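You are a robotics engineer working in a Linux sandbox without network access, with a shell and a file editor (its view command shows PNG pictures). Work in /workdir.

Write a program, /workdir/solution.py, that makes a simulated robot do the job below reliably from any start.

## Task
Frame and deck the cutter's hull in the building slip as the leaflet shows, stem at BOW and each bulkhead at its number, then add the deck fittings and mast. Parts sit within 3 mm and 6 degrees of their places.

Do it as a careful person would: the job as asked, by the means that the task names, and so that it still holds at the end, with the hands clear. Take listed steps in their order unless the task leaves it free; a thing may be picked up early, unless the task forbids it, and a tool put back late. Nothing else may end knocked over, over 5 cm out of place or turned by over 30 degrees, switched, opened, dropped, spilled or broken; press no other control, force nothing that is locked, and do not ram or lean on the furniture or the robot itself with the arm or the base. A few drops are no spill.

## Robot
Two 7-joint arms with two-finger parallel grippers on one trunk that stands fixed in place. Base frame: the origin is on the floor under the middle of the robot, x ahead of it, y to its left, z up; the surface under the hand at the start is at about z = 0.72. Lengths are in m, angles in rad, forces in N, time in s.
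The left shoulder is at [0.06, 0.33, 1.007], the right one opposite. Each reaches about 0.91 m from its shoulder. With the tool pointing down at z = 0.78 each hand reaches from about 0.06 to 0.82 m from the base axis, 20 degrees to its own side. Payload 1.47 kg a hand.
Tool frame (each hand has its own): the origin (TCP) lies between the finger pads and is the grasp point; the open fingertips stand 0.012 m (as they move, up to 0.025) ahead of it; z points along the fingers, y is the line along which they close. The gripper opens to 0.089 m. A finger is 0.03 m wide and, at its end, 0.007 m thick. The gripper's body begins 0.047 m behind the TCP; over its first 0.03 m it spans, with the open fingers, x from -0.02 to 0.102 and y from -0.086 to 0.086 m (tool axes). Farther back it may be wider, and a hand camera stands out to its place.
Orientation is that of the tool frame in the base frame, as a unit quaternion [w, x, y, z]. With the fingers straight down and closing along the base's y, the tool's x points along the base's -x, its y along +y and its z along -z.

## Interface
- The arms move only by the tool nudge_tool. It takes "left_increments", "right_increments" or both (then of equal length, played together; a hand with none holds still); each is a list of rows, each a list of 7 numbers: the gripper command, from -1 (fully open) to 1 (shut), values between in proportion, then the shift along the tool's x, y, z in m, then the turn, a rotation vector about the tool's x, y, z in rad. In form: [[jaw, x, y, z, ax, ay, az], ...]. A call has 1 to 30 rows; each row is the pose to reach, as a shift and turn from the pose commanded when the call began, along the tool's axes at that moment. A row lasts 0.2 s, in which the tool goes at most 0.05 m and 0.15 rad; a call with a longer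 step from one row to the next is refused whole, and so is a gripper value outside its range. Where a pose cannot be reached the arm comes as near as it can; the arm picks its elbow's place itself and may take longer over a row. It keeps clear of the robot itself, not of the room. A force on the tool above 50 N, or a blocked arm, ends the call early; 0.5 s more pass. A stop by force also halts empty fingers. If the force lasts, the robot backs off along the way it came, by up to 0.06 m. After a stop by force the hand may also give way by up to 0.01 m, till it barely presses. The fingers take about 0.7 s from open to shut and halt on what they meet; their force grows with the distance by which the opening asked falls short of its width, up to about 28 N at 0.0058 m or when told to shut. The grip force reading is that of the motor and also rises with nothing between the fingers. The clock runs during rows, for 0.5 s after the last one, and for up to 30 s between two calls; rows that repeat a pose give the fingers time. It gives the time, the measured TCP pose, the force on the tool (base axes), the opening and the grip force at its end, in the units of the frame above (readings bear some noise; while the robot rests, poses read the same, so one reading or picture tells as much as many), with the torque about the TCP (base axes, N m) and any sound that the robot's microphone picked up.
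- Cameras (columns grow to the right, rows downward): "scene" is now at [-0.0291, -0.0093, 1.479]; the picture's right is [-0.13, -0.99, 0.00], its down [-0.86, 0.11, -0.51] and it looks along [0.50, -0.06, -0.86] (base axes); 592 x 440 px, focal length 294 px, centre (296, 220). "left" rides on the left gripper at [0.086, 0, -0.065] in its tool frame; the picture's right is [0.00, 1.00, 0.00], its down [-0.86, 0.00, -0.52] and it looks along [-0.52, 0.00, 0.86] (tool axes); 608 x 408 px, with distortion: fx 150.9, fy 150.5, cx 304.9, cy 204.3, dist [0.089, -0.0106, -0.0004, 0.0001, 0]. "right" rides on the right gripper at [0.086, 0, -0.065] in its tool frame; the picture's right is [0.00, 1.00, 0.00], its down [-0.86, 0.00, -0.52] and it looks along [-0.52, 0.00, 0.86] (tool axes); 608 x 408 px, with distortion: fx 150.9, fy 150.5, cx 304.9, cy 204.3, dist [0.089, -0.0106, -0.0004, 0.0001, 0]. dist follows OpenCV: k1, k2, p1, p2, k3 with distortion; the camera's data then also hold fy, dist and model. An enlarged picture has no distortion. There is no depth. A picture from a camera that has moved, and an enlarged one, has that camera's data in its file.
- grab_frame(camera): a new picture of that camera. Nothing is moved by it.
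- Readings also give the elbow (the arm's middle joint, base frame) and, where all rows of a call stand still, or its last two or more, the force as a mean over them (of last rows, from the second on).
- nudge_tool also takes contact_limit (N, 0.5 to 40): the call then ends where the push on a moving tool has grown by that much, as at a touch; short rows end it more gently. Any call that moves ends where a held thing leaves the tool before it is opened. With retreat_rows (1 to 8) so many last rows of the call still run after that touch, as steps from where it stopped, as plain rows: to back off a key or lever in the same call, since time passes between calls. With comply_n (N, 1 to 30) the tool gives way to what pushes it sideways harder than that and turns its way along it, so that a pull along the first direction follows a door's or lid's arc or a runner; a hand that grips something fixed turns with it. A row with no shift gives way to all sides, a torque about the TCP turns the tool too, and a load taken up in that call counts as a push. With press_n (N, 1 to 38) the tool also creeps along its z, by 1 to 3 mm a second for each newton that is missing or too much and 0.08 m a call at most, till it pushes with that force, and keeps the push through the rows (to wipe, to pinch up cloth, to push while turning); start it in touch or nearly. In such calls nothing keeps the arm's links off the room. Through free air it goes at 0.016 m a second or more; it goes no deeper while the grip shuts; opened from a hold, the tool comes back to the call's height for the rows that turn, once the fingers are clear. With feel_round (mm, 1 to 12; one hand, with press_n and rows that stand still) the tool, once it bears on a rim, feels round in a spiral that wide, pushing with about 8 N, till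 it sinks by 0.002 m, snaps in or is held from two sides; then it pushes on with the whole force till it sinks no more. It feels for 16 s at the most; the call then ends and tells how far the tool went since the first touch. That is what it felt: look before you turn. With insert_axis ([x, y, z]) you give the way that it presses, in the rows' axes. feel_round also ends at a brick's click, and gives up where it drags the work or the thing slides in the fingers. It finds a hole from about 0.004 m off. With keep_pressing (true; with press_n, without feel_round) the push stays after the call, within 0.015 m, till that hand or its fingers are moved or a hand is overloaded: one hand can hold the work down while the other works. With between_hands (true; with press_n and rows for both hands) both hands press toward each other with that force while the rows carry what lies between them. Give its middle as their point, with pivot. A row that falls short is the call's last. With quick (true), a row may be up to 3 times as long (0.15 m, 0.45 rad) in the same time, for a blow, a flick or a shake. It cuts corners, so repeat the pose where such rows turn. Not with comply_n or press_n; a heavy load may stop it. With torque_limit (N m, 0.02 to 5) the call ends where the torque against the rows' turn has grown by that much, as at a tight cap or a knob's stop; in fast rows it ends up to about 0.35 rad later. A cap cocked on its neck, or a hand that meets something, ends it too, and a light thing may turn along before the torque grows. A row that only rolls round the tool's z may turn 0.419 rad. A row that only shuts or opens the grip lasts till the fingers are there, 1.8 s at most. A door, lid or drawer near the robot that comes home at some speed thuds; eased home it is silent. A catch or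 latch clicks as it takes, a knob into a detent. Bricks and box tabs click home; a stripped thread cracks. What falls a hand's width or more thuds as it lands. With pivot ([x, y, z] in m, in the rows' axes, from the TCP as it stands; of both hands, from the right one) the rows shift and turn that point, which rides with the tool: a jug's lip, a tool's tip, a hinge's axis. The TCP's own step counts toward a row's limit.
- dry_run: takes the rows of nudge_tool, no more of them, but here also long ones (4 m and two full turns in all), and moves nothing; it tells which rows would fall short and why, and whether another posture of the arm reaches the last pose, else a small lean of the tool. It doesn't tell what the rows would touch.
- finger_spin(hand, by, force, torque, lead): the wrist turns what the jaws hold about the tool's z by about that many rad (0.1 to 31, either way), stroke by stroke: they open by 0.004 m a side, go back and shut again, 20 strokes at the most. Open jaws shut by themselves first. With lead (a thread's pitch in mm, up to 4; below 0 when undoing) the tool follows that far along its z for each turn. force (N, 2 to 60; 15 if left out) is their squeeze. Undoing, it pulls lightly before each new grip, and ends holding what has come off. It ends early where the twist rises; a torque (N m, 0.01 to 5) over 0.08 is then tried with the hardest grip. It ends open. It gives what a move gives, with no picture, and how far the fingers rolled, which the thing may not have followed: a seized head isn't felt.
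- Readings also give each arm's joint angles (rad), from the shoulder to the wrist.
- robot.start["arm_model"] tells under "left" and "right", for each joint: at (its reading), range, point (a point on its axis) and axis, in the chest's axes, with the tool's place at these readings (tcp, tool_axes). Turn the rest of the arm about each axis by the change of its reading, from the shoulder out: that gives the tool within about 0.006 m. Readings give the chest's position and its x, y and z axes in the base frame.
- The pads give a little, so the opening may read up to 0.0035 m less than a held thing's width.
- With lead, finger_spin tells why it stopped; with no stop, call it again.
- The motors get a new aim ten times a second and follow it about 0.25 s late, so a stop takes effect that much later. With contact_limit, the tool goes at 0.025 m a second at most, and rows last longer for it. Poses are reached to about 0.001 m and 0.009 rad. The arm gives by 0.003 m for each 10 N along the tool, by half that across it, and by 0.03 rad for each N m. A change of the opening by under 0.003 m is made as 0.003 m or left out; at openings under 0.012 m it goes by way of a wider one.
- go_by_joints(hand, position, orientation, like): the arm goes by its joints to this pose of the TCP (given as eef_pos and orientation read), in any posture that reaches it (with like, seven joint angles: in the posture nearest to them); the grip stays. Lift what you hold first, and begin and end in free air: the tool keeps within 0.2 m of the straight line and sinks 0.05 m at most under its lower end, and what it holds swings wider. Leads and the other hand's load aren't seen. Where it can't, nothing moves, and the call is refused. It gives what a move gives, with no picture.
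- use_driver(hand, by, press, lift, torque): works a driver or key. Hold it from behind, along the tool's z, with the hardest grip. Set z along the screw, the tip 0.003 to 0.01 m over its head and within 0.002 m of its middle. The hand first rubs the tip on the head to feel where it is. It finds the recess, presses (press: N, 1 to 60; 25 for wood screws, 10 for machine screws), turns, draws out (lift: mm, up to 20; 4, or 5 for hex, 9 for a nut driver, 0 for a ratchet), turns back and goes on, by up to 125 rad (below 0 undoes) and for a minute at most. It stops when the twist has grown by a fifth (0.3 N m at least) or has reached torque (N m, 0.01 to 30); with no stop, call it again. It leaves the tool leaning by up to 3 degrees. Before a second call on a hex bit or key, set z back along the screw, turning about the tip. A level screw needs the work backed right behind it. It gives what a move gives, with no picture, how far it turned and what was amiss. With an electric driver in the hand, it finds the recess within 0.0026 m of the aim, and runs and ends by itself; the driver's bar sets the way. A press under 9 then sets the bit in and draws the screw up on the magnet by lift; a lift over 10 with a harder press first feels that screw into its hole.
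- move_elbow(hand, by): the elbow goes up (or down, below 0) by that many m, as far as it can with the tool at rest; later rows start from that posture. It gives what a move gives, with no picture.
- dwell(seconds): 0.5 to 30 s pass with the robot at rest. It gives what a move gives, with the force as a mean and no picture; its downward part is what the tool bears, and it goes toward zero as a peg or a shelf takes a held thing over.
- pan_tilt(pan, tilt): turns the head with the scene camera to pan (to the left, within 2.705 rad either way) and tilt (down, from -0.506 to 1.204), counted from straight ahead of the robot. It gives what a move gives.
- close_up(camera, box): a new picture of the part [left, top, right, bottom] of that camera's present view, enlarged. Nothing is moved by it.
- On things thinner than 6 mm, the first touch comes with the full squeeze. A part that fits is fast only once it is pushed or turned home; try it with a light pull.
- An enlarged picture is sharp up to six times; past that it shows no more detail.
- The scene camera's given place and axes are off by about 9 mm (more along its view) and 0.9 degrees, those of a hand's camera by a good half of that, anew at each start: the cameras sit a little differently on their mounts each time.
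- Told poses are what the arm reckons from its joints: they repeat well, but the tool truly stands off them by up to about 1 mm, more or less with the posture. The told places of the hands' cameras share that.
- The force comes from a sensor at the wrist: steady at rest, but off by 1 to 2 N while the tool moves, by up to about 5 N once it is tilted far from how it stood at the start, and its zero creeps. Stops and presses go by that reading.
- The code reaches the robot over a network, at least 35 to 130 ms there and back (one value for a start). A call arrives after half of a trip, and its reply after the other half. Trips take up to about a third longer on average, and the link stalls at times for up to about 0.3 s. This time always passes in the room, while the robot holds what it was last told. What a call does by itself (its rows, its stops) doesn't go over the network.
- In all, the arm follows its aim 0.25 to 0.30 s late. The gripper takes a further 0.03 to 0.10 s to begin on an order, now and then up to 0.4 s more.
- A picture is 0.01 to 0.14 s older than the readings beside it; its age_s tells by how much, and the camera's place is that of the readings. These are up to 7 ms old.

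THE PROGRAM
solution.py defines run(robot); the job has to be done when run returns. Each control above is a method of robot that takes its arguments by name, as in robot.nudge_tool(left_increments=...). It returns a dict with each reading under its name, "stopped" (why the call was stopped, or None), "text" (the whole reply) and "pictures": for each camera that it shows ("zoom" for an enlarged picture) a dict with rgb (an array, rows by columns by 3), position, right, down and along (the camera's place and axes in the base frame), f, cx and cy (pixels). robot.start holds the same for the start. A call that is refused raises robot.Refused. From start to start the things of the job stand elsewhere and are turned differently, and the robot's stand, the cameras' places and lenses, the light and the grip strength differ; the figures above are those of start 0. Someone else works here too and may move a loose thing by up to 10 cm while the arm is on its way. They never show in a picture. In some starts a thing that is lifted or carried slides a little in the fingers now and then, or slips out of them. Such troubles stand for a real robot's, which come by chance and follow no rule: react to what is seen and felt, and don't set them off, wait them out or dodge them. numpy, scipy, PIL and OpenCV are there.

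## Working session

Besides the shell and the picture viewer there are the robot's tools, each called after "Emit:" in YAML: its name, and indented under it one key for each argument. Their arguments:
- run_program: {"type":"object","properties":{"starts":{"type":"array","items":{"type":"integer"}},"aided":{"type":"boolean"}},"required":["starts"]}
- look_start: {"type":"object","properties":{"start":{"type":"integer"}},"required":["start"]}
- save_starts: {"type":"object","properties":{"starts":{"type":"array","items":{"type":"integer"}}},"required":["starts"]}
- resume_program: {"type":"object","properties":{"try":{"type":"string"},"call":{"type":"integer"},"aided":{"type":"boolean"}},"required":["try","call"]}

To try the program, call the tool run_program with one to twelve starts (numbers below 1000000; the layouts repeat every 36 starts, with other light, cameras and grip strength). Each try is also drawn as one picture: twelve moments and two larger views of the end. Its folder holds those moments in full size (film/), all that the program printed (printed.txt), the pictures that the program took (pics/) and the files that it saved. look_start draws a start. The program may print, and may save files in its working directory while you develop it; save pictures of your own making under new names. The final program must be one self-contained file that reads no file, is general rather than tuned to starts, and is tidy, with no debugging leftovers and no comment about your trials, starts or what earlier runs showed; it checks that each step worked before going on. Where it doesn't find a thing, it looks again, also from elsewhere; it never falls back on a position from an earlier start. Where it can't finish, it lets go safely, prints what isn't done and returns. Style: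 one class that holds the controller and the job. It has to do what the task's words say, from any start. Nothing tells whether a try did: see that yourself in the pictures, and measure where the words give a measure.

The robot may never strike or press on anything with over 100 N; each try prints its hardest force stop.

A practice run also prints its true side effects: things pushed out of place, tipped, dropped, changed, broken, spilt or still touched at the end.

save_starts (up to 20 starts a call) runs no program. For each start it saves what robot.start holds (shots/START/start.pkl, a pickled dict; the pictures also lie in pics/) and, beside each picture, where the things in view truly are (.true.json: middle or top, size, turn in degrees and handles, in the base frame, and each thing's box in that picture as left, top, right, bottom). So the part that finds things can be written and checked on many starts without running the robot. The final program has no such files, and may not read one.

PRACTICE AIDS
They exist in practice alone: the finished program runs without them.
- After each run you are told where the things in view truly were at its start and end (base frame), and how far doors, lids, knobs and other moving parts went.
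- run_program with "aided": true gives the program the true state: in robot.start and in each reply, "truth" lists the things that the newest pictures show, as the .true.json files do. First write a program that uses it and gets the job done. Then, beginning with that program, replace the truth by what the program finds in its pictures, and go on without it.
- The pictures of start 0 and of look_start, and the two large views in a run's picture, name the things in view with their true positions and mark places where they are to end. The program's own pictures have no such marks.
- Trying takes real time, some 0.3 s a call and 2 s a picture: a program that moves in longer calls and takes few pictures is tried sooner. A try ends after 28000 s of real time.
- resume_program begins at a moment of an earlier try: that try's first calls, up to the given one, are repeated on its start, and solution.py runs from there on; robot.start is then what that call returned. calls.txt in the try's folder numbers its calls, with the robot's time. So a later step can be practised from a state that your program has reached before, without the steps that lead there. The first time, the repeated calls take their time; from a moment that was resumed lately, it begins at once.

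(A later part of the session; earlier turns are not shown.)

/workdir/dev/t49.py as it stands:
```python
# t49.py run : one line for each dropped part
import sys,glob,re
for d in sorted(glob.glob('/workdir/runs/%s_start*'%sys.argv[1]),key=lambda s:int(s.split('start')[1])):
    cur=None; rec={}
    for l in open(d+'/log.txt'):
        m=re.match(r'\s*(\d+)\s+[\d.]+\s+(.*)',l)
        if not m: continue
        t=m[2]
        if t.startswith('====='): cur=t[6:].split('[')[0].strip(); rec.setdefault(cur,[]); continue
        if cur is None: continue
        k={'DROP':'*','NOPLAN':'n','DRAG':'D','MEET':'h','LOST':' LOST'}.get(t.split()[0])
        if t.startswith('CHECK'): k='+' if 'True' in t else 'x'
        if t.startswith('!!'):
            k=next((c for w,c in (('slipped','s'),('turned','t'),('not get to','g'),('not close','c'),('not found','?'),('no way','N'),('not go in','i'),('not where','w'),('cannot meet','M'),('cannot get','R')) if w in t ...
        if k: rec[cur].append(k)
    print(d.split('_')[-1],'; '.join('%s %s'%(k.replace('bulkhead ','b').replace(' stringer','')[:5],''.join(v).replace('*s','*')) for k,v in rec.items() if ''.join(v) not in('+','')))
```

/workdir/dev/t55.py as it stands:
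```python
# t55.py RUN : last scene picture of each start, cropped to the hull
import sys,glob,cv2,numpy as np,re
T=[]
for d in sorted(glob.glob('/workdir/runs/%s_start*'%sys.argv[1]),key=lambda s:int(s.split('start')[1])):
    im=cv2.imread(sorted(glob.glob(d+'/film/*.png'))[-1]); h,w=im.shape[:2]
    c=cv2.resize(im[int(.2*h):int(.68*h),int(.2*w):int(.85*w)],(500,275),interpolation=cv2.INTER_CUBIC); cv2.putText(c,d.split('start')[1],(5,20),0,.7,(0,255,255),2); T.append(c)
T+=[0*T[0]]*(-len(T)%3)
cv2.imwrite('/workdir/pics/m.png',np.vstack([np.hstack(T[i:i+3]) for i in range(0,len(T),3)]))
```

Emit:
run_program:
  starts: [72,73,74,75,76,77,78,79,80,81,82,83]

```text
start 72: the program ran to its end; ended at 2134 s after 1180 calls; force stops 0; side effects: none; picture: runs/031_start72/film.png
truly, at the start (base frame, m): false keel middle [0.548, -0.105, 0.77], turned -90.0 degrees; bulkhead middle [0.388, 0.245, 0.756], turned 0.0 degrees; bulkhead middle [0.524, 0.245, 0.756], turned 0.0 degrees; bulkhead middle [0.286, 0.245, 0.756], turned 0.0 degrees; bulkhead middle [0.456, 0.245, 0.756], turned 0.0 degrees; bulkhead middle [0.558, 0.245, 0.756], turned 0.0 degrees; bulkhead middle [0.354, 0.245, 0.756], turned 0.0 degrees; bulkhead middle [0.49, 0.245, 0.756], turned 0.0 degrees; bulkhead middle [0.32, 0.245, 0.756], turned 0.0 degrees; bulkhead middle [0.422, 0.245, 0.756], turned 0.0 degrees; transom middle [0.515, 0.143, 0.756], turned -90.0 degrees; deck stringer middle [0.358, -0.032, 0.742], turned -90.0 degrees; deck stringer middle [0.32, -0.032, 0.742], turned -90.0 degrees; aft deck middle [0.307, -0.303, 0.743], turned -90.0 degrees; fore deck middle [0.462, -0.462, 0.743], turned 0.0 degrees; skylight middle [0.227, 0.038, 0.736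], turned 18.0 degrees
truly, at the end (base frame, m): false keel middle [0.45, -0.105, 0.786], turned -90.0 degrees; bulkhead middle [0.45, -0.252, 0.788], turned -90.0 degrees; bulkhead middle [0.45, -0.214, 0.788], turned -90.0 degrees; bulkhead middle [0.45, -0.175, 0.788], turned -90.0 degrees; bulkhead middle [0.45, -0.137, 0.788], turned -90.0 degrees; bulkhead middle [0.45, -0.099, 0.788], turned -90.0 degrees; bulkhead middle [0.45, -0.062, 0.788], turned -90.0 degrees; bulkhead middle [0.45, -0.023, 0.788], turned -90.0 degrees; bulkhead middle [0.45, 0.015, 0.788], turned -90.0 degrees; bulkhead middle [0.45, 0.053, 0.788], turned -90.0 degrees; transom middle [0.45, 0.079, 0.788], turned -90.0 degrees; deck stringer middle [0.43, -0.099, 0.81], turned -90.0 degrees; deck stringer middle [0.47, -0.099, 0.81], turned -90.0 degrees; aft deck middle [0.45, 0.011, 0.817], turned -90.0 degrees; fore deck middle [0.45, -0.174, 0.817], turned -90.0 degrees; skylight middle [0.45, 0.029, 0.826], turned 90.0 degrees
The hull is framed, decked and fitted out.
done 20 calls 1180 time 2134.1 cpu 437

start 73: the program ran to its end; ended at 1977 s after 1106 calls; force stops 0; side effects: none; picture: runs/031_start73/film.png
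truly, at the start (base frame, m): false keel middle [0.548, -0.205, 0.77], turned -90.0 degrees; bulkhead middle [0.388, 0.145, 0.756], turned 0.0 degrees; bulkhead middle [0.524, 0.145, 0.756], turned 0.0 degrees; bulkhead middle [0.286, 0.145, 0.756], turned 0.0 degrees; bulkhead middle [0.456, 0.145, 0.756], turned 0.0 degrees; bulkhead middle [0.558, 0.145, 0.756], turned 0.0 degrees; bulkhead middle [0.354, 0.145, 0.756], turned 0.0 degrees; bulkhead middle [0.49, 0.145, 0.756], turned 0.0 degrees; bulkhead middle [0.32, 0.145, 0.756], turned 0.0 degrees; bulkhead middle [0.422, 0.145, 0.756], turned 0.0 degrees; transom middle [0.515, 0.043, 0.756], turned -90.0 degrees; deck stringer middle [0.358, -0.132, 0.742], turned -90.0 degrees; deck stringer middle [0.32, -0.132, 0.742], turned -90.0 degrees; aft deck middle [0.307, -0.403, 0.743], turned -90.0 degrees; fore deck middle [0.462, -0.562, 0.743], turned 0.0 degrees; skylight middle [0.244, -0.044, 0.74], turned 103.0 degrees
truly, at the end (base frame, m): false keel middle [0.45, -0.205, 0.786], turned -90.0 degrees; bulkhead middle [0.45, -0.352, 0.788], turned -90.0 degrees; bulkhead middle [0.45, -0.314, 0.788], turned -90.0 degrees; bulkhead middle [0.45, -0.276, 0.788], turned -90.0 degrees; bulkhead middle [0.45, -0.238, 0.788], turned -90.0 degrees; bulkhead middle [0.45, -0.2, 0.788], turned -90.0 degrees; bulkhead middle [0.45, -0.162, 0.788], turned -90.0 degrees; bulkhead middle [0.45, -0.124, 0.788], turned -90.0 degrees; bulkhead middle [0.45, -0.086, 0.788], turned -90.0 degrees; bulkhead middle [0.45, -0.048, 0.788], turned -90.0 degrees; transom middle [0.45, -0.022, 0.788], turned -91.0 degrees; deck stringer middle [0.43, -0.2, 0.81], turned -90.0 degrees; deck stringer middle [0.47,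 -0.2, 0.81], turned -90.0 degrees; aft deck middle [0.451, -0.091, 0.817], turned -90.0 degrees; fore deck middle [0.45, -0.274, 0.817], turned -90.0 degrees; skylight middle [0.45, -0.072, 0.826], turned 90.0 degrees
Setback: the companion is not where it was. The hull is framed, decked and fitted out.
done 20 calls 1106 time 1976.5 cpu 360

start 74: the program ran to its end; ended at 1835 s after 1069 calls; force stops 0; side effects: none; picture: runs/031_start74/film.png
truly, at the start (base frame, m): false keel middle [0.548, -0.155, 0.77], turned -90.0 degrees; bulkhead middle [0.388, 0.195, 0.756], turned 0.0 degrees; bulkhead middle [0.524, 0.195, 0.756], turned 0.0 degrees; bulkhead middle [0.286, 0.195, 0.756], turned 0.0 degrees; bulkhead middle [0.456, 0.195, 0.756], turned 0.0 degrees; bulkhead middle [0.558, 0.195, 0.756], turned 0.0 degrees; bulkhead middle [0.354, 0.195, 0.756], turned 0.0 degrees; bulkhead middle [0.49, 0.195, 0.756], turned 0.0 degrees; bulkhead middle [0.32, 0.195, 0.756], turned 0.0 degrees; bulkhead middle [0.422, 0.195, 0.756], turned 0.0 degrees; transom middle [0.515, 0.093, 0.756], turned -90.0 degrees; deck stringer middle [0.358, -0.082, 0.742], turned -90.0 degrees; deck stringer middle [0.32, -0.082, 0.742], turned -90.0 degrees; aft deck middle [0.307, -0.353, 0.743], turned -90.0 degrees; fore deck middle [0.462, -0.512, 0.743], turned 0.0 degrees; skylight middle [0.266, -0.14, 0.74], turned 65.0 degrees
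truly, at the end (base frame, m): false keel middle [0.45, -0.155, 0.786], turned -90.0 degrees; bulkhead middle [0.45, -0.302, 0.788], turned -90.0 degrees; bulkhead middle [0.45, -0.264, 0.788], turned -90.0 degrees; bulkhead middle [0.45, -0.226, 0.788], turned -90.0 degrees; bulkhead middle [0.45, -0.188, 0.788], turned -90.0 degrees; bulkhead middle [0.45, -0.15, 0.788], turned -90.0 degrees; bulkhead middle [0.45, -0.112, 0.788], turned -90.0 degrees; bulkhead middle [0.45, -0.074, 0.788], turned -90.0 degrees; bulkhead middle [0.45, -0.036, 0.788], turned -90.0 degrees; bulkhead middle [0.45, 0.002, 0.788], turned -90.0 degrees; transom middle [0.45, 0.028, 0.788], turned -90.0 degrees; deck stringer middle [0.43, -0.15, 0.81], turned -90.0 degrees; deck stringer middle [0.47, -0.15, 0.81], turned -90.0 degrees; aft deck middle [0.45, -0.04, 0.817], turned -90.0 degrees; fore deck middle [0.45, -0.224, 0.817], turned -90.0 degrees; skylight middle [0.45, -0.022, 0.826], turned 90.0 degrees
The hull is framed, decked and fitted out.
done 20 calls 1069 time 1834.6 cpu 323

start 75: the program ran to its end; ended at 1874 s after 1077 calls; force stops 0; side effects: none; picture: runs/031_start75/film.png
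truly, at the start (base frame, m): false keel middle [0.648, -0.055, 0.77], turned -90.0 degrees; bulkhead middle [0.488, 0.295, 0.756], turned 0.0 degrees; bulkhead middle [0.624, 0.295, 0.756], turned 0.0 degrees; bulkhead middle [0.386, 0.295, 0.756], turned 0.0 degrees; bulkhead middle [0.556, 0.295, 0.756], turned 0.0 degrees; bulkhead middle [0.658, 0.295, 0.756], turned 0.0 degrees; bulkhead middle [0.454, 0.295, 0.756], turned 0.0 degrees; bulkhead middle [0.59, 0.295, 0.756], turned 0.0 degrees; bulkhead middle [0.42, 0.295, 0.756], turned 0.0 degrees; bulkhead middle [0.522, 0.295, 0.756], turned 0.0 degrees; transom middle [0.615, 0.193, 0.756], turned -90.0 degrees; deck stringer middle [0.458, 0.018, 0.742], turned -90.0 degrees; deck stringer middle [0.42, 0.018, 0.742], turned -90.0 degrees; aft deck middle [0.407, -0.253, 0.743], turned -90.0 degrees; fore deck middle [0.562, -0.412, 0.743], turned 0.0 degrees; skylight middle [0.381, -0.122, 0.74], turned -14.0 degrees
truly, at the end (base frame, m): false keel middle [0.55, -0.055, 0.786], turned -90.0 degrees; bulkhead middle [0.55, -0.202, 0.788], turned -90.0 degrees; bulkhead middle [0.55, -0.164, 0.788], turned -90.0 degrees; bulkhead middle [0.55, -0.126, 0.788], turned -90.0 degrees; bulkhead middle [0.55, -0.088, 0.788], turned -90.0 degrees; bulkhead middle [0.55, -0.05, 0.788], turned -90.0 degrees; bulkhead middle [0.55, -0.012, 0.788], turned -90.0 degrees; bulkhead middle [0.55, 0.026, 0.788], turned -90.0 degrees; bulkhead middle [0.55, 0.064, 0.788], turned -90.0 degrees; bulkhead middle [0.55, 0.102, 0.788], turned -90.0 degrees; transom middle [0.55, 0.128, 0.788], turned -90.0 degrees; deck stringer middle [0.53, -0.049, 0.81], turned -90.0 degrees; deck stringer middle [0.57, -0.05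, 0.81], turned -90.0 degrees; aft deck middle [0.55, 0.059, 0.817], turned -90.0 degrees; fore deck middle [0.551, -0.124, 0.817], turned -90.0 degrees; skylight middle [0.55, 0.077, 0.826], turned 90.0 degrees
The hull is framed, decked and fitted out.
done 20 calls 1077 time 1873.6 cpu 323

start 76: the program ran to its end; ended at 1803 s after 1051 calls; force stops 0; side effects: none; picture: runs/031_start76/film.png
truly, at the start (base frame, m): false keel middle [0.598, -0.105, 0.77], turned -90.0 degrees; bulkhead middle [0.438, 0.245, 0.756], turned 0.0 degrees; bulkhead middle [0.574, 0.245, 0.756], turned 0.0 degrees; bulkhead middle [0.336, 0.245, 0.756], turned 0.0 degrees; bulkhead middle [0.506, 0.245, 0.756], turned 0.0 degrees; bulkhead middle [0.608, 0.245, 0.756], turned 0.0 degrees; bulkhead middle [0.404, 0.245, 0.756], turned 0.0 degrees; bulkhead middle [0.54, 0.245, 0.756], turned 0.0 degrees; bulkhead middle [0.37, 0.245, 0.756], turned 0.0 degrees; bulkhead middle [0.472, 0.245, 0.756], turned 0.0 degrees; transom middle [0.565, 0.143, 0.756], turned -90.0 degrees; deck stringer middle [0.408, -0.032, 0.742], turned -90.0 degrees; deck stringer middle [0.37, -0.032, 0.742], turned -90.0 degrees; aft deck middle [0.357, -0.303, 0.743], turned -90.0 degrees; fore deck middle [0.512, -0.462, 0.743], turned 0.0 degrees; skylight middle [0.333, -0.06, 0.74], turned 177.0 degrees
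truly, at the end (base frame, m): false keel middle [0.5, -0.105, 0.786], turned -90.0 degrees; bulkhead middle [0.5, -0.252, 0.788], turned -90.0 degrees; bulkhead middle [0.5, -0.214, 0.788], turned -90.0 degrees; bulkhead middle [0.5, -0.176, 0.788], turned -90.0 degrees; bulkhead middle [0.5, -0.138, 0.788], turned -90.0 degrees; bulkhead middle [0.5, -0.1, 0.788], turned -90.0 degrees; bulkhead middle [0.5, -0.062, 0.788], turned -90.0 degrees; bulkhead middle [0.5, -0.024, 0.788], turned -90.0 degrees; bulkhead middle [0.5, 0.014, 0.788], turned -90.0 degrees; bulkhead middle [0.5, 0.052, 0.788], turned -90.0 degrees; transom middle [0.5, 0.078, 0.788], turned -91.0 degrees; deck stringer middle [0.48, -0.1, 0.81], turned -90.0 degrees; deck stringer middle [0.52, -0.099, 0.81], turned -90.0 degrees; aft deck middle [0.5, 0.01, 0.817], turned -90.0 degrees; fore deck middle [0.5, -0.174, 0.817], turned -90.0 degrees; skylight middle [0.5, 0.028, 0.826], turned 90.0 degrees
The hull is framed, decked and fitted out.
done 20 calls 1051 time 1802.6 cpu 328

start 77: the program ran to its end; ended at 2935 s after 1592 calls; force stops 0; side effects: none; picture: runs/031_start77/film.png
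truly, at the start (base frame, m): false keel middle [0.548, -0.255, 0.77], turned -90.0 degrees; bulkhead middle [0.388, 0.095, 0.756], turned 0.0 degrees; bulkhead middle [0.524, 0.095, 0.756], turned 0.0 degrees; bulkhead middle [0.286, 0.095, 0.756], turned 0.0 degrees; bulkhead middle [0.456, 0.095, 0.756], turned 0.0 degrees; bulkhead middle [0.558, 0.095, 0.756], turned 0.0 degrees; bulkhead middle [0.354, 0.095, 0.756], turned 0.0 degrees; bulkhead middle [0.49, 0.095, 0.756], turned 0.0 degrees; bulkhead middle [0.32, 0.095, 0.756], turned 0.0 degrees; bulkhead middle [0.422, 0.095, 0.756], turned 0.0 degrees; transom middle [0.515, -0.007, 0.756], turned -90.0 degrees; deck stringer middle [0.358, -0.182, 0.742], turned -90.0 degrees; deck stringer middle [0.32, -0.182, 0.742], turned -90.0 degrees; aft deck middle [0.307, -0.453, 0.743], turned -90.0 degrees; fore deck middle [0.462, -0.612, 0.743], turned 0.0 degrees; skylight middle [0.229, -0.12, 0.736], turned -102.0 degrees
truly, at the end (base frame, m): false keel middle [0.451, -0.255, 0.786], turned -90.0 degrees; bulkhead middle [0.451, -0.402, 0.788], turned -90.0 degrees; bulkhead middle [0.451, -0.364, 0.788], turned -90.0 degrees; bulkhead middle [0.451, -0.326, 0.788], turned -90.0 degrees; bulkhead middle [0.451, -0.288, 0.788], turned -90.0 degrees; bulkhead middle [0.451, -0.25, 0.788], turned -90.0 degrees; bulkhead middle [0.451, -0.212, 0.788], turned -90.0 degrees; bulkhead middle [0.451, -0.174, 0.788], turned -90.0 degrees; bulkhead middle [0.452, -0.136, 0.788], turned -90.0 degrees; bulkhead middle [0.452, -0.098, 0.788], turned -90.0 degrees; transom middle [0.452, -0.072, 0.788], turned -91.0 degrees; deck stringer middle [0.431, -0.249, 0.81], turned -90.0 degrees; deck stringer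 middle [0.471, -0.248, 0.81], turned -90.0 degrees; aft deck middle [0.451, -0.14, 0.817], turned -90.0 degrees; fore deck middle [0.451, -0.324, 0.817], turned -90.0 degrees; skylight middle [0.451, -0.122, 0.826], turned 90.0 degrees
Setback: the bulkhead 9 slipped from the fingers. Setback: the bulkhead 9 slipped from the fingers. Setback: the starboard stringer does not go in. The hull is framed, decked and fitted out.
done 20 calls 1592 time 2934.4 cpu 542

start 78: the program ran to its end; ended at 1786 s after 1042 calls; force stops 0; side effects: none; picture: runs/031_start78/film.png
truly, at the start (base frame, m): false keel middle [0.648, -0.155, 0.77], turned -90.0 degrees; bulkhead middle [0.488, 0.195, 0.756], turned 0.0 degrees; bulkhead middle [0.624, 0.195, 0.756], turned 0.0 degrees; bulkhead middle [0.386, 0.195, 0.756], turned 0.0 degrees; bulkhead middle [0.556, 0.195, 0.756], turned 0.0 degrees; bulkhead middle [0.658, 0.195, 0.756], turned 0.0 degrees; bulkhead middle [0.454, 0.195, 0.756], turned 0.0 degrees; bulkhead middle [0.59, 0.195, 0.756], turned 0.0 degrees; bulkhead middle [0.42, 0.195, 0.756], turned 0.0 degrees; bulkhead middle [0.522, 0.195, 0.756], turned 0.0 degrees; transom middle [0.615, 0.093, 0.756], turned -90.0 degrees; deck stringer middle [0.458, -0.082, 0.742], turned -90.0 degrees; deck stringer middle [0.42, -0.082, 0.742], turned -90.0 degrees; aft deck middle [0.407, -0.353, 0.743], turned -90.0 degrees; fore deck middle [0.562, -0.512, 0.743], turned 0.0 degrees; skylight middle [0.342, 0.011, 0.74], turned -179.0 degrees
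truly, at the end (base frame, m): false keel middle [0.55, -0.155, 0.786], turned -90.0 degrees; bulkhead middle [0.55, -0.302, 0.788], turned -90.0 degrees; bulkhead middle [0.55, -0.264, 0.788], turned -90.0 degrees; bulkhead middle [0.55, -0.226, 0.788], turned -90.0 degrees; bulkhead middle [0.55, -0.188, 0.788], turned -90.0 degrees; bulkhead middle [0.55, -0.15, 0.788], turned -90.0 degrees; bulkhead middle [0.55, -0.112, 0.788], turned -90.0 degrees; bulkhead middle [0.55, -0.074, 0.788], turned -90.0 degrees; bulkhead middle [0.55, -0.036, 0.788], turned -90.0 degrees; bulkhead middle [0.55, 0.002, 0.788], turned -90.0 degrees; transom middle [0.55, 0.028, 0.788], turned -91.0 degrees; deck stringer middle [0.53, -0.15, 0.81], turned -90.0 degrees; deck stringer middle [0.57, -0.149, 0.81], turned -90.0 degrees; aft deck middle [0.55, -0.041, 0.817], turned -90.0 degrees; fore deck middle [0.55, -0.224, 0.817], turned -90.0 degrees; skylight middle [0.55, -0.023, 0.826], turned -90.0 degrees
The hull is framed, decked and fitted out.
done 20 calls 1042 time 1786.0 cpu 323

start 79: the program ran to its end; ended at 1798 s after 1070 calls; force stops 0; side effects: none; picture: runs/031_start79/film.png
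truly, at the start (base frame, m): false keel middle [0.598, -0.055, 0.77], turned -90.0 degrees; bulkhead middle [0.438, 0.295, 0.756], turned 0.0 degrees; bulkhead middle [0.574, 0.295, 0.756], turned 0.0 degrees; bulkhead middle [0.336, 0.295, 0.756], turned 0.0 degrees; bulkhead middle [0.506, 0.295, 0.756], turned 0.0 degrees; bulkhead middle [0.608, 0.295, 0.756], turned 0.0 degrees; bulkhead middle [0.404, 0.295, 0.756], turned 0.0 degrees; bulkhead middle [0.54, 0.295, 0.756], turned 0.0 degrees; bulkhead middle [0.37, 0.295, 0.756], turned 0.0 degrees; bulkhead middle [0.472, 0.295, 0.756], turned 0.0 degrees; transom middle [0.565, 0.193, 0.756], turned -90.0 degrees; deck stringer middle [0.408, 0.018, 0.742], turned -90.0 degrees; deck stringer middle [0.37, 0.018, 0.742], turned -90.0 degrees; aft deck middle [0.357, -0.253, 0.743], turned -90.0 degrees; fore deck middle [0.512, -0.412, 0.743], turned 0.0 degrees; skylight middle [0.292, 0.29, 0.74], turned 13.0 degrees
truly, at the end (base frame, m): false keel middle [0.5, -0.055, 0.786], turned -90.0 degrees; bulkhead middle [0.5, -0.202, 0.788], turned -90.0 degrees; bulkhead middle [0.5, -0.164, 0.788], turned -90.0 degrees; bulkhead middle [0.5, -0.126, 0.788], turned -90.0 degrees; bulkhead middle [0.5, -0.089, 0.788], turned -90.0 degrees; bulkhead middle [0.5, -0.051, 0.788], turned -90.0 degrees; bulkhead middle [0.5, -0.013, 0.788], turned -90.0 degrees; bulkhead middle [0.5, 0.025, 0.788], turned -90.0 degrees; bulkhead middle [0.5, 0.063, 0.788], turned -90.0 degrees; bulkhead middle [0.5, 0.101, 0.788], turned -90.0 degrees; transom middle [0.5, 0.128, 0.788], turned -89.0 degrees; deck stringer middle [0.48, -0.05, 0.81], turned -90.0 degrees; deck stringer middle [0.52, -0.05, 0.81], turned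 -90.0 degrees; aft deck middle [0.5, 0.059, 0.817], turned -90.0 degrees; fore deck middle [0.5, -0.125, 0.817], turned -90.0 degrees; skylight middle [0.5, 0.077, 0.826], turned -90.0 degrees
The hull is framed, decked and fitted out.
done 20 calls 1070 time 1798.2 cpu 318

start 80: the program ran to its end; ended at 2177 s after 1237 calls; force stops 0; side effects: none; picture: runs/031_start80/film.png
truly, at the start (base frame, m): false keel middle [0.598, -0.155, 0.77], turned -90.0 degrees; bulkhead middle [0.438, 0.195, 0.756], turned 0.0 degrees; bulkhead middle [0.574, 0.195, 0.756], turned 0.0 degrees; bulkhead middle [0.336, 0.195, 0.756], turned 0.0 degrees; bulkhead middle [0.506, 0.195, 0.756], turned 0.0 degrees; bulkhead middle [0.608, 0.195, 0.756], turned 0.0 degrees; bulkhead middle [0.404, 0.195, 0.756], turned 0.0 degrees; bulkhead middle [0.54, 0.195, 0.756], turned 0.0 degrees; bulkhead middle [0.37, 0.195, 0.756], turned 0.0 degrees; bulkhead middle [0.472, 0.195, 0.756], turned 0.0 degrees; transom middle [0.565, 0.093, 0.756], turned -90.0 degrees; deck stringer middle [0.408, -0.082, 0.742], turned -90.0 degrees; deck stringer middle [0.37, -0.082, 0.742], turned -90.0 degrees; aft deck middle [0.357, -0.353, 0.743], turned -90.0 degrees; fore deck middle [0.512, -0.512, 0.743], turned 0.0 degrees; skylight middle [0.278, 0.132, 0.736], turned -22.0 degrees
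truly, at the end (base frame, m): false keel middle [0.5, -0.155, 0.786], turned -90.0 degrees; bulkhead middle [0.5, -0.301, 0.788], turned -90.0 degrees; bulkhead middle [0.5, -0.264, 0.788], turned -90.0 degrees; bulkhead middle [0.5, -0.226, 0.788], turned -90.0 degrees; bulkhead middle [0.5, -0.188, 0.788], turned -90.0 degrees; bulkhead middle [0.5, -0.15, 0.788], turned -90.0 degrees; bulkhead middle [0.5, -0.112, 0.788], turned -90.0 degrees; bulkhead middle [0.5, -0.074, 0.788], turned -90.0 degrees; bulkhead middle [0.5, -0.036, 0.788], turned -90.0 degrees; bulkhead middle [0.5, 0.003, 0.788], turned -90.0 degrees; transom middle [0.5, 0.028, 0.788], turned -91.0 degrees; deck stringer middle [0.48, -0.149, 0.81], turned -90.0 degrees; deck stringer middle [0.52, -0.149, 0.81], turned -90.0 degrees; aft deck middle [0.5, -0.04, 0.817], turned -90.0 degrees; fore deck middle [0.5, -0.224, 0.817], turned -90.0 degrees; skylight middle [0.5, -0.022, 0.826], turned -90.0 degrees
Setback: the left hand cannot get where it should. Setback: the fingers did not close on the grating. The hull is framed, decked and fitted out.
done 20 calls 1237 time 2176.8 cpu 392

start 81: the program ran to its end; ended at 1848 s after 1098 calls; force stops 0; side effects: none; picture: runs/031_start81/film.png
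truly, at the start (base frame, m): false keel middle [0.548, -0.055, 0.77], turned -90.0 degrees; bulkhead middle [0.388, 0.295, 0.756], turned 0.0 degrees; bulkhead middle [0.524, 0.295, 0.756], turned 0.0 degrees; bulkhead middle [0.286, 0.295, 0.756], turned 0.0 degrees; bulkhead middle [0.456, 0.295, 0.756], turned 0.0 degrees; bulkhead middle [0.558, 0.295, 0.756], turned 0.0 degrees; bulkhead middle [0.354, 0.295, 0.756], turned 0.0 degrees; bulkhead middle [0.49, 0.295, 0.756], turned 0.0 degrees; bulkhead middle [0.32, 0.295, 0.756], turned 0.0 degrees; bulkhead middle [0.422, 0.295, 0.756], turned 0.0 degrees; transom middle [0.515, 0.193, 0.756], turned -90.0 degrees; deck stringer middle [0.358, 0.018, 0.742], turned -90.0 degrees; deck stringer middle [0.32, 0.018, 0.742], turned -90.0 degrees; aft deck middle [0.307, -0.253, 0.743], turned -90.0 degrees; fore deck middle [0.462, -0.412, 0.743], turned 0.0 degrees; skylight middle [0.266, 0.024, 0.74], turned 98.0 degrees
truly, at the end (base frame, m): false keel middle [0.45, -0.055, 0.786], turned -90.0 degrees; bulkhead middle [0.45, -0.202, 0.788], turned -90.0 degrees; bulkhead middle [0.45, -0.164, 0.788], turned -90.0 degrees; bulkhead middle [0.45, -0.126, 0.788], turned -90.0 degrees; bulkhead middle [0.45, -0.088, 0.788], turned -90.0 degrees; bulkhead middle [0.45, -0.05, 0.788], turned -90.0 degrees; bulkhead middle [0.45, -0.012, 0.788], turned -90.0 degrees; bulkhead middle [0.45, 0.026, 0.788], turned -90.0 degrees; bulkhead middle [0.45, 0.064, 0.788], turned -90.0 degrees; bulkhead middle [0.45, 0.102, 0.788], turned -90.0 degrees; transom middle [0.45, 0.128, 0.788], turned -91.0 degrees; deck stringer middle [0.43, -0.049, 0.81], turned -90.0 degrees; deck stringer middle [0.47, -0.05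, 0.81], turned -90.0 degrees; aft deck middle [0.45, 0.059, 0.817], turned -90.0 degrees; fore deck middle [0.45, -0.124, 0.817], turned -90.0 degrees; skylight middle [0.451, 0.077, 0.826], turned 90.0 degrees
The hull is framed, decked and fitted out.
done 20 calls 1098 time 1848.0 cpu 319

start 82: the program ran to its end; ended at 1997 s after 1132 calls; force stops 0; side effects: none; picture: runs/031_start82/film.png
truly, at the start (base frame, m): false keel middle [0.548, -0.155, 0.77], turned -90.0 degrees; bulkhead middle [0.388, 0.195, 0.756], turned 0.0 degrees; bulkhead middle [0.524, 0.195, 0.756], turned 0.0 degrees; bulkhead middle [0.286, 0.195, 0.756], turned 0.0 degrees; bulkhead middle [0.456, 0.195, 0.756], turned 0.0 degrees; bulkhead middle [0.558, 0.195, 0.756], turned 0.0 degrees; bulkhead middle [0.354, 0.195, 0.756], turned 0.0 degrees; bulkhead middle [0.49, 0.195, 0.756], turned 0.0 degrees; bulkhead middle [0.32, 0.195, 0.756], turned 0.0 degrees; bulkhead middle [0.422, 0.195, 0.756], turned 0.0 degrees; transom middle [0.515, 0.093, 0.756], turned -90.0 degrees; deck stringer middle [0.358, -0.082, 0.742], turned -90.0 degrees; deck stringer middle [0.32, -0.082, 0.742], turned -90.0 degrees; aft deck middle [0.307, -0.353, 0.743], turned -90.0 degrees; fore deck middle [0.462, -0.512, 0.743], turned 0.0 degrees; skylight middle [0.245, 0.093, 0.74], turned -176.0 degrees
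truly, at the end (base frame, m): false keel middle [0.45, -0.155, 0.786], turned -90.0 degrees; bulkhead middle [0.45, -0.302, 0.788], turned -90.0 degrees; bulkhead middle [0.45, -0.263, 0.788], turned -90.0 degrees; bulkhead middle [0.45, -0.225, 0.788], turned -90.0 degrees; bulkhead middle [0.45, -0.188, 0.788], turned -90.0 degrees; bulkhead middle [0.45, -0.149, 0.788], turned -90.0 degrees; bulkhead middle [0.45, -0.111, 0.788], turned -90.0 degrees; bulkhead middle [0.45, -0.073, 0.788], turned -90.0 degrees; bulkhead middle [0.45, -0.036, 0.788], turned -90.0 degrees; bulkhead middle [0.45, 0.002, 0.788], turned -90.0 degrees; transom middle [0.45, 0.028, 0.788], turned -90.0 degrees; deck stringer middle [0.43, -0.149, 0.81], turned -90.0 degrees; deck stringer middle [0.47, -0.149, 0.81], turned -90.0 degrees; aft deck middle [0.45, -0.04, 0.817], turned -90.0 degrees; fore deck middle [0.45, -0.223, 0.817], turned -90.0 degrees; skylight middle [0.45, -0.022, 0.826], turned 90.0 degrees
Setback: the bulkhead 6 slipped from the fingers. The hull is framed, decked and fitted out.
done 20 calls 1132 time 1996.7 cpu 351

start 83: the program ran to its end; ended at 1903 s after 1078 calls; force stops 0; side effects: none; picture: runs/031_start83/film.png
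truly, at the start (base frame, m): false keel middle [0.598, -0.105, 0.77], turned -90.0 degrees; bulkhead middle [0.438, 0.245, 0.756], turned 0.0 degrees; bulkhead middle [0.574, 0.245, 0.756], turned 0.0 degrees; bulkhead middle [0.336, 0.245, 0.756], turned 0.0 degrees; bulkhead middle [0.506, 0.245, 0.756], turned 0.0 degrees; bulkhead middle [0.608, 0.245, 0.756], turned 0.0 degrees; bulkhead middle [0.404, 0.245, 0.756], turned 0.0 degrees; bulkhead middle [0.54, 0.245, 0.756], turned 0.0 degrees; bulkhead middle [0.37, 0.245, 0.756], turned 0.0 degrees; bulkhead middle [0.472, 0.245, 0.756], turned 0.0 degrees; transom middle [0.565, 0.143, 0.756], turned -90.0 degrees; deck stringer middle [0.408, -0.032, 0.742], turned -90.0 degrees; deck stringer middle [0.37, -0.032, 0.742], turned -90.0 degrees; aft deck middle [0.357, -0.303, 0.743], turned -90.0 degrees; fore deck middle [0.512, -0.462, 0.743], turned 0.0 degrees; skylight middle [0.296, 0.216, 0.74], turned -13.0 degrees
truly, at the end (base frame, m): false keel middle [0.5, -0.105, 0.786], turned -90.0 degrees; bulkhead middle [0.5, -0.252, 0.788], turned -90.0 degrees; bulkhead middle [0.5, -0.214, 0.788], turned -90.0 degrees; bulkhead middle [0.5, -0.177, 0.788], turned -90.0 degrees; bulkhead middle [0.5, -0.139, 0.788], turned -90.0 degrees; bulkhead middle [0.5, -0.1, 0.788], turned -90.0 degrees; bulkhead middle [0.5, -0.062, 0.788], turned -90.0 degrees; bulkhead middle [0.5, -0.025, 0.788], turned -90.0 degrees; bulkhead middle [0.5, 0.014, 0.788], turned -90.0 degrees; bulkhead middle [0.5, 0.052, 0.788], turned -90.0 degrees; transom middle [0.5, 0.078, 0.788], turned -90.0 degrees; deck stringer middle [0.48, -0.099, 0.81], turned -90.0 degrees; deck stringer middle [0.52, -0.1, 0.81],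 turned -90.0 degrees; aft deck middle [0.5, 0.009, 0.817], turned -90.0 degrees; fore deck middle [0.5, -0.174, 0.817], turned -90.0 degrees; skylight middle [0.499, 0.028, 0.826], turned 90.0 degrees
The hull is framed, decked and fitted out.
done 20 calls 1078 time 1902.6 cpu 322
```

```bash
cd /workdir; python3 dev/t55.py 031; python3 dev/t49.py 031 | cut -c1-220
```

```text
start72 true  !
start73 compa w+; true  !
start74 true  !
start75 windl h+; true  !
start76 true  !
start77 b9 ss+; starb ix+; true  !
start78 true  !
start79 true  !
start80 b5 R+; grati c+; true  !
start81 true  !
start82 b6 s+; true  !
start83 true  !
```

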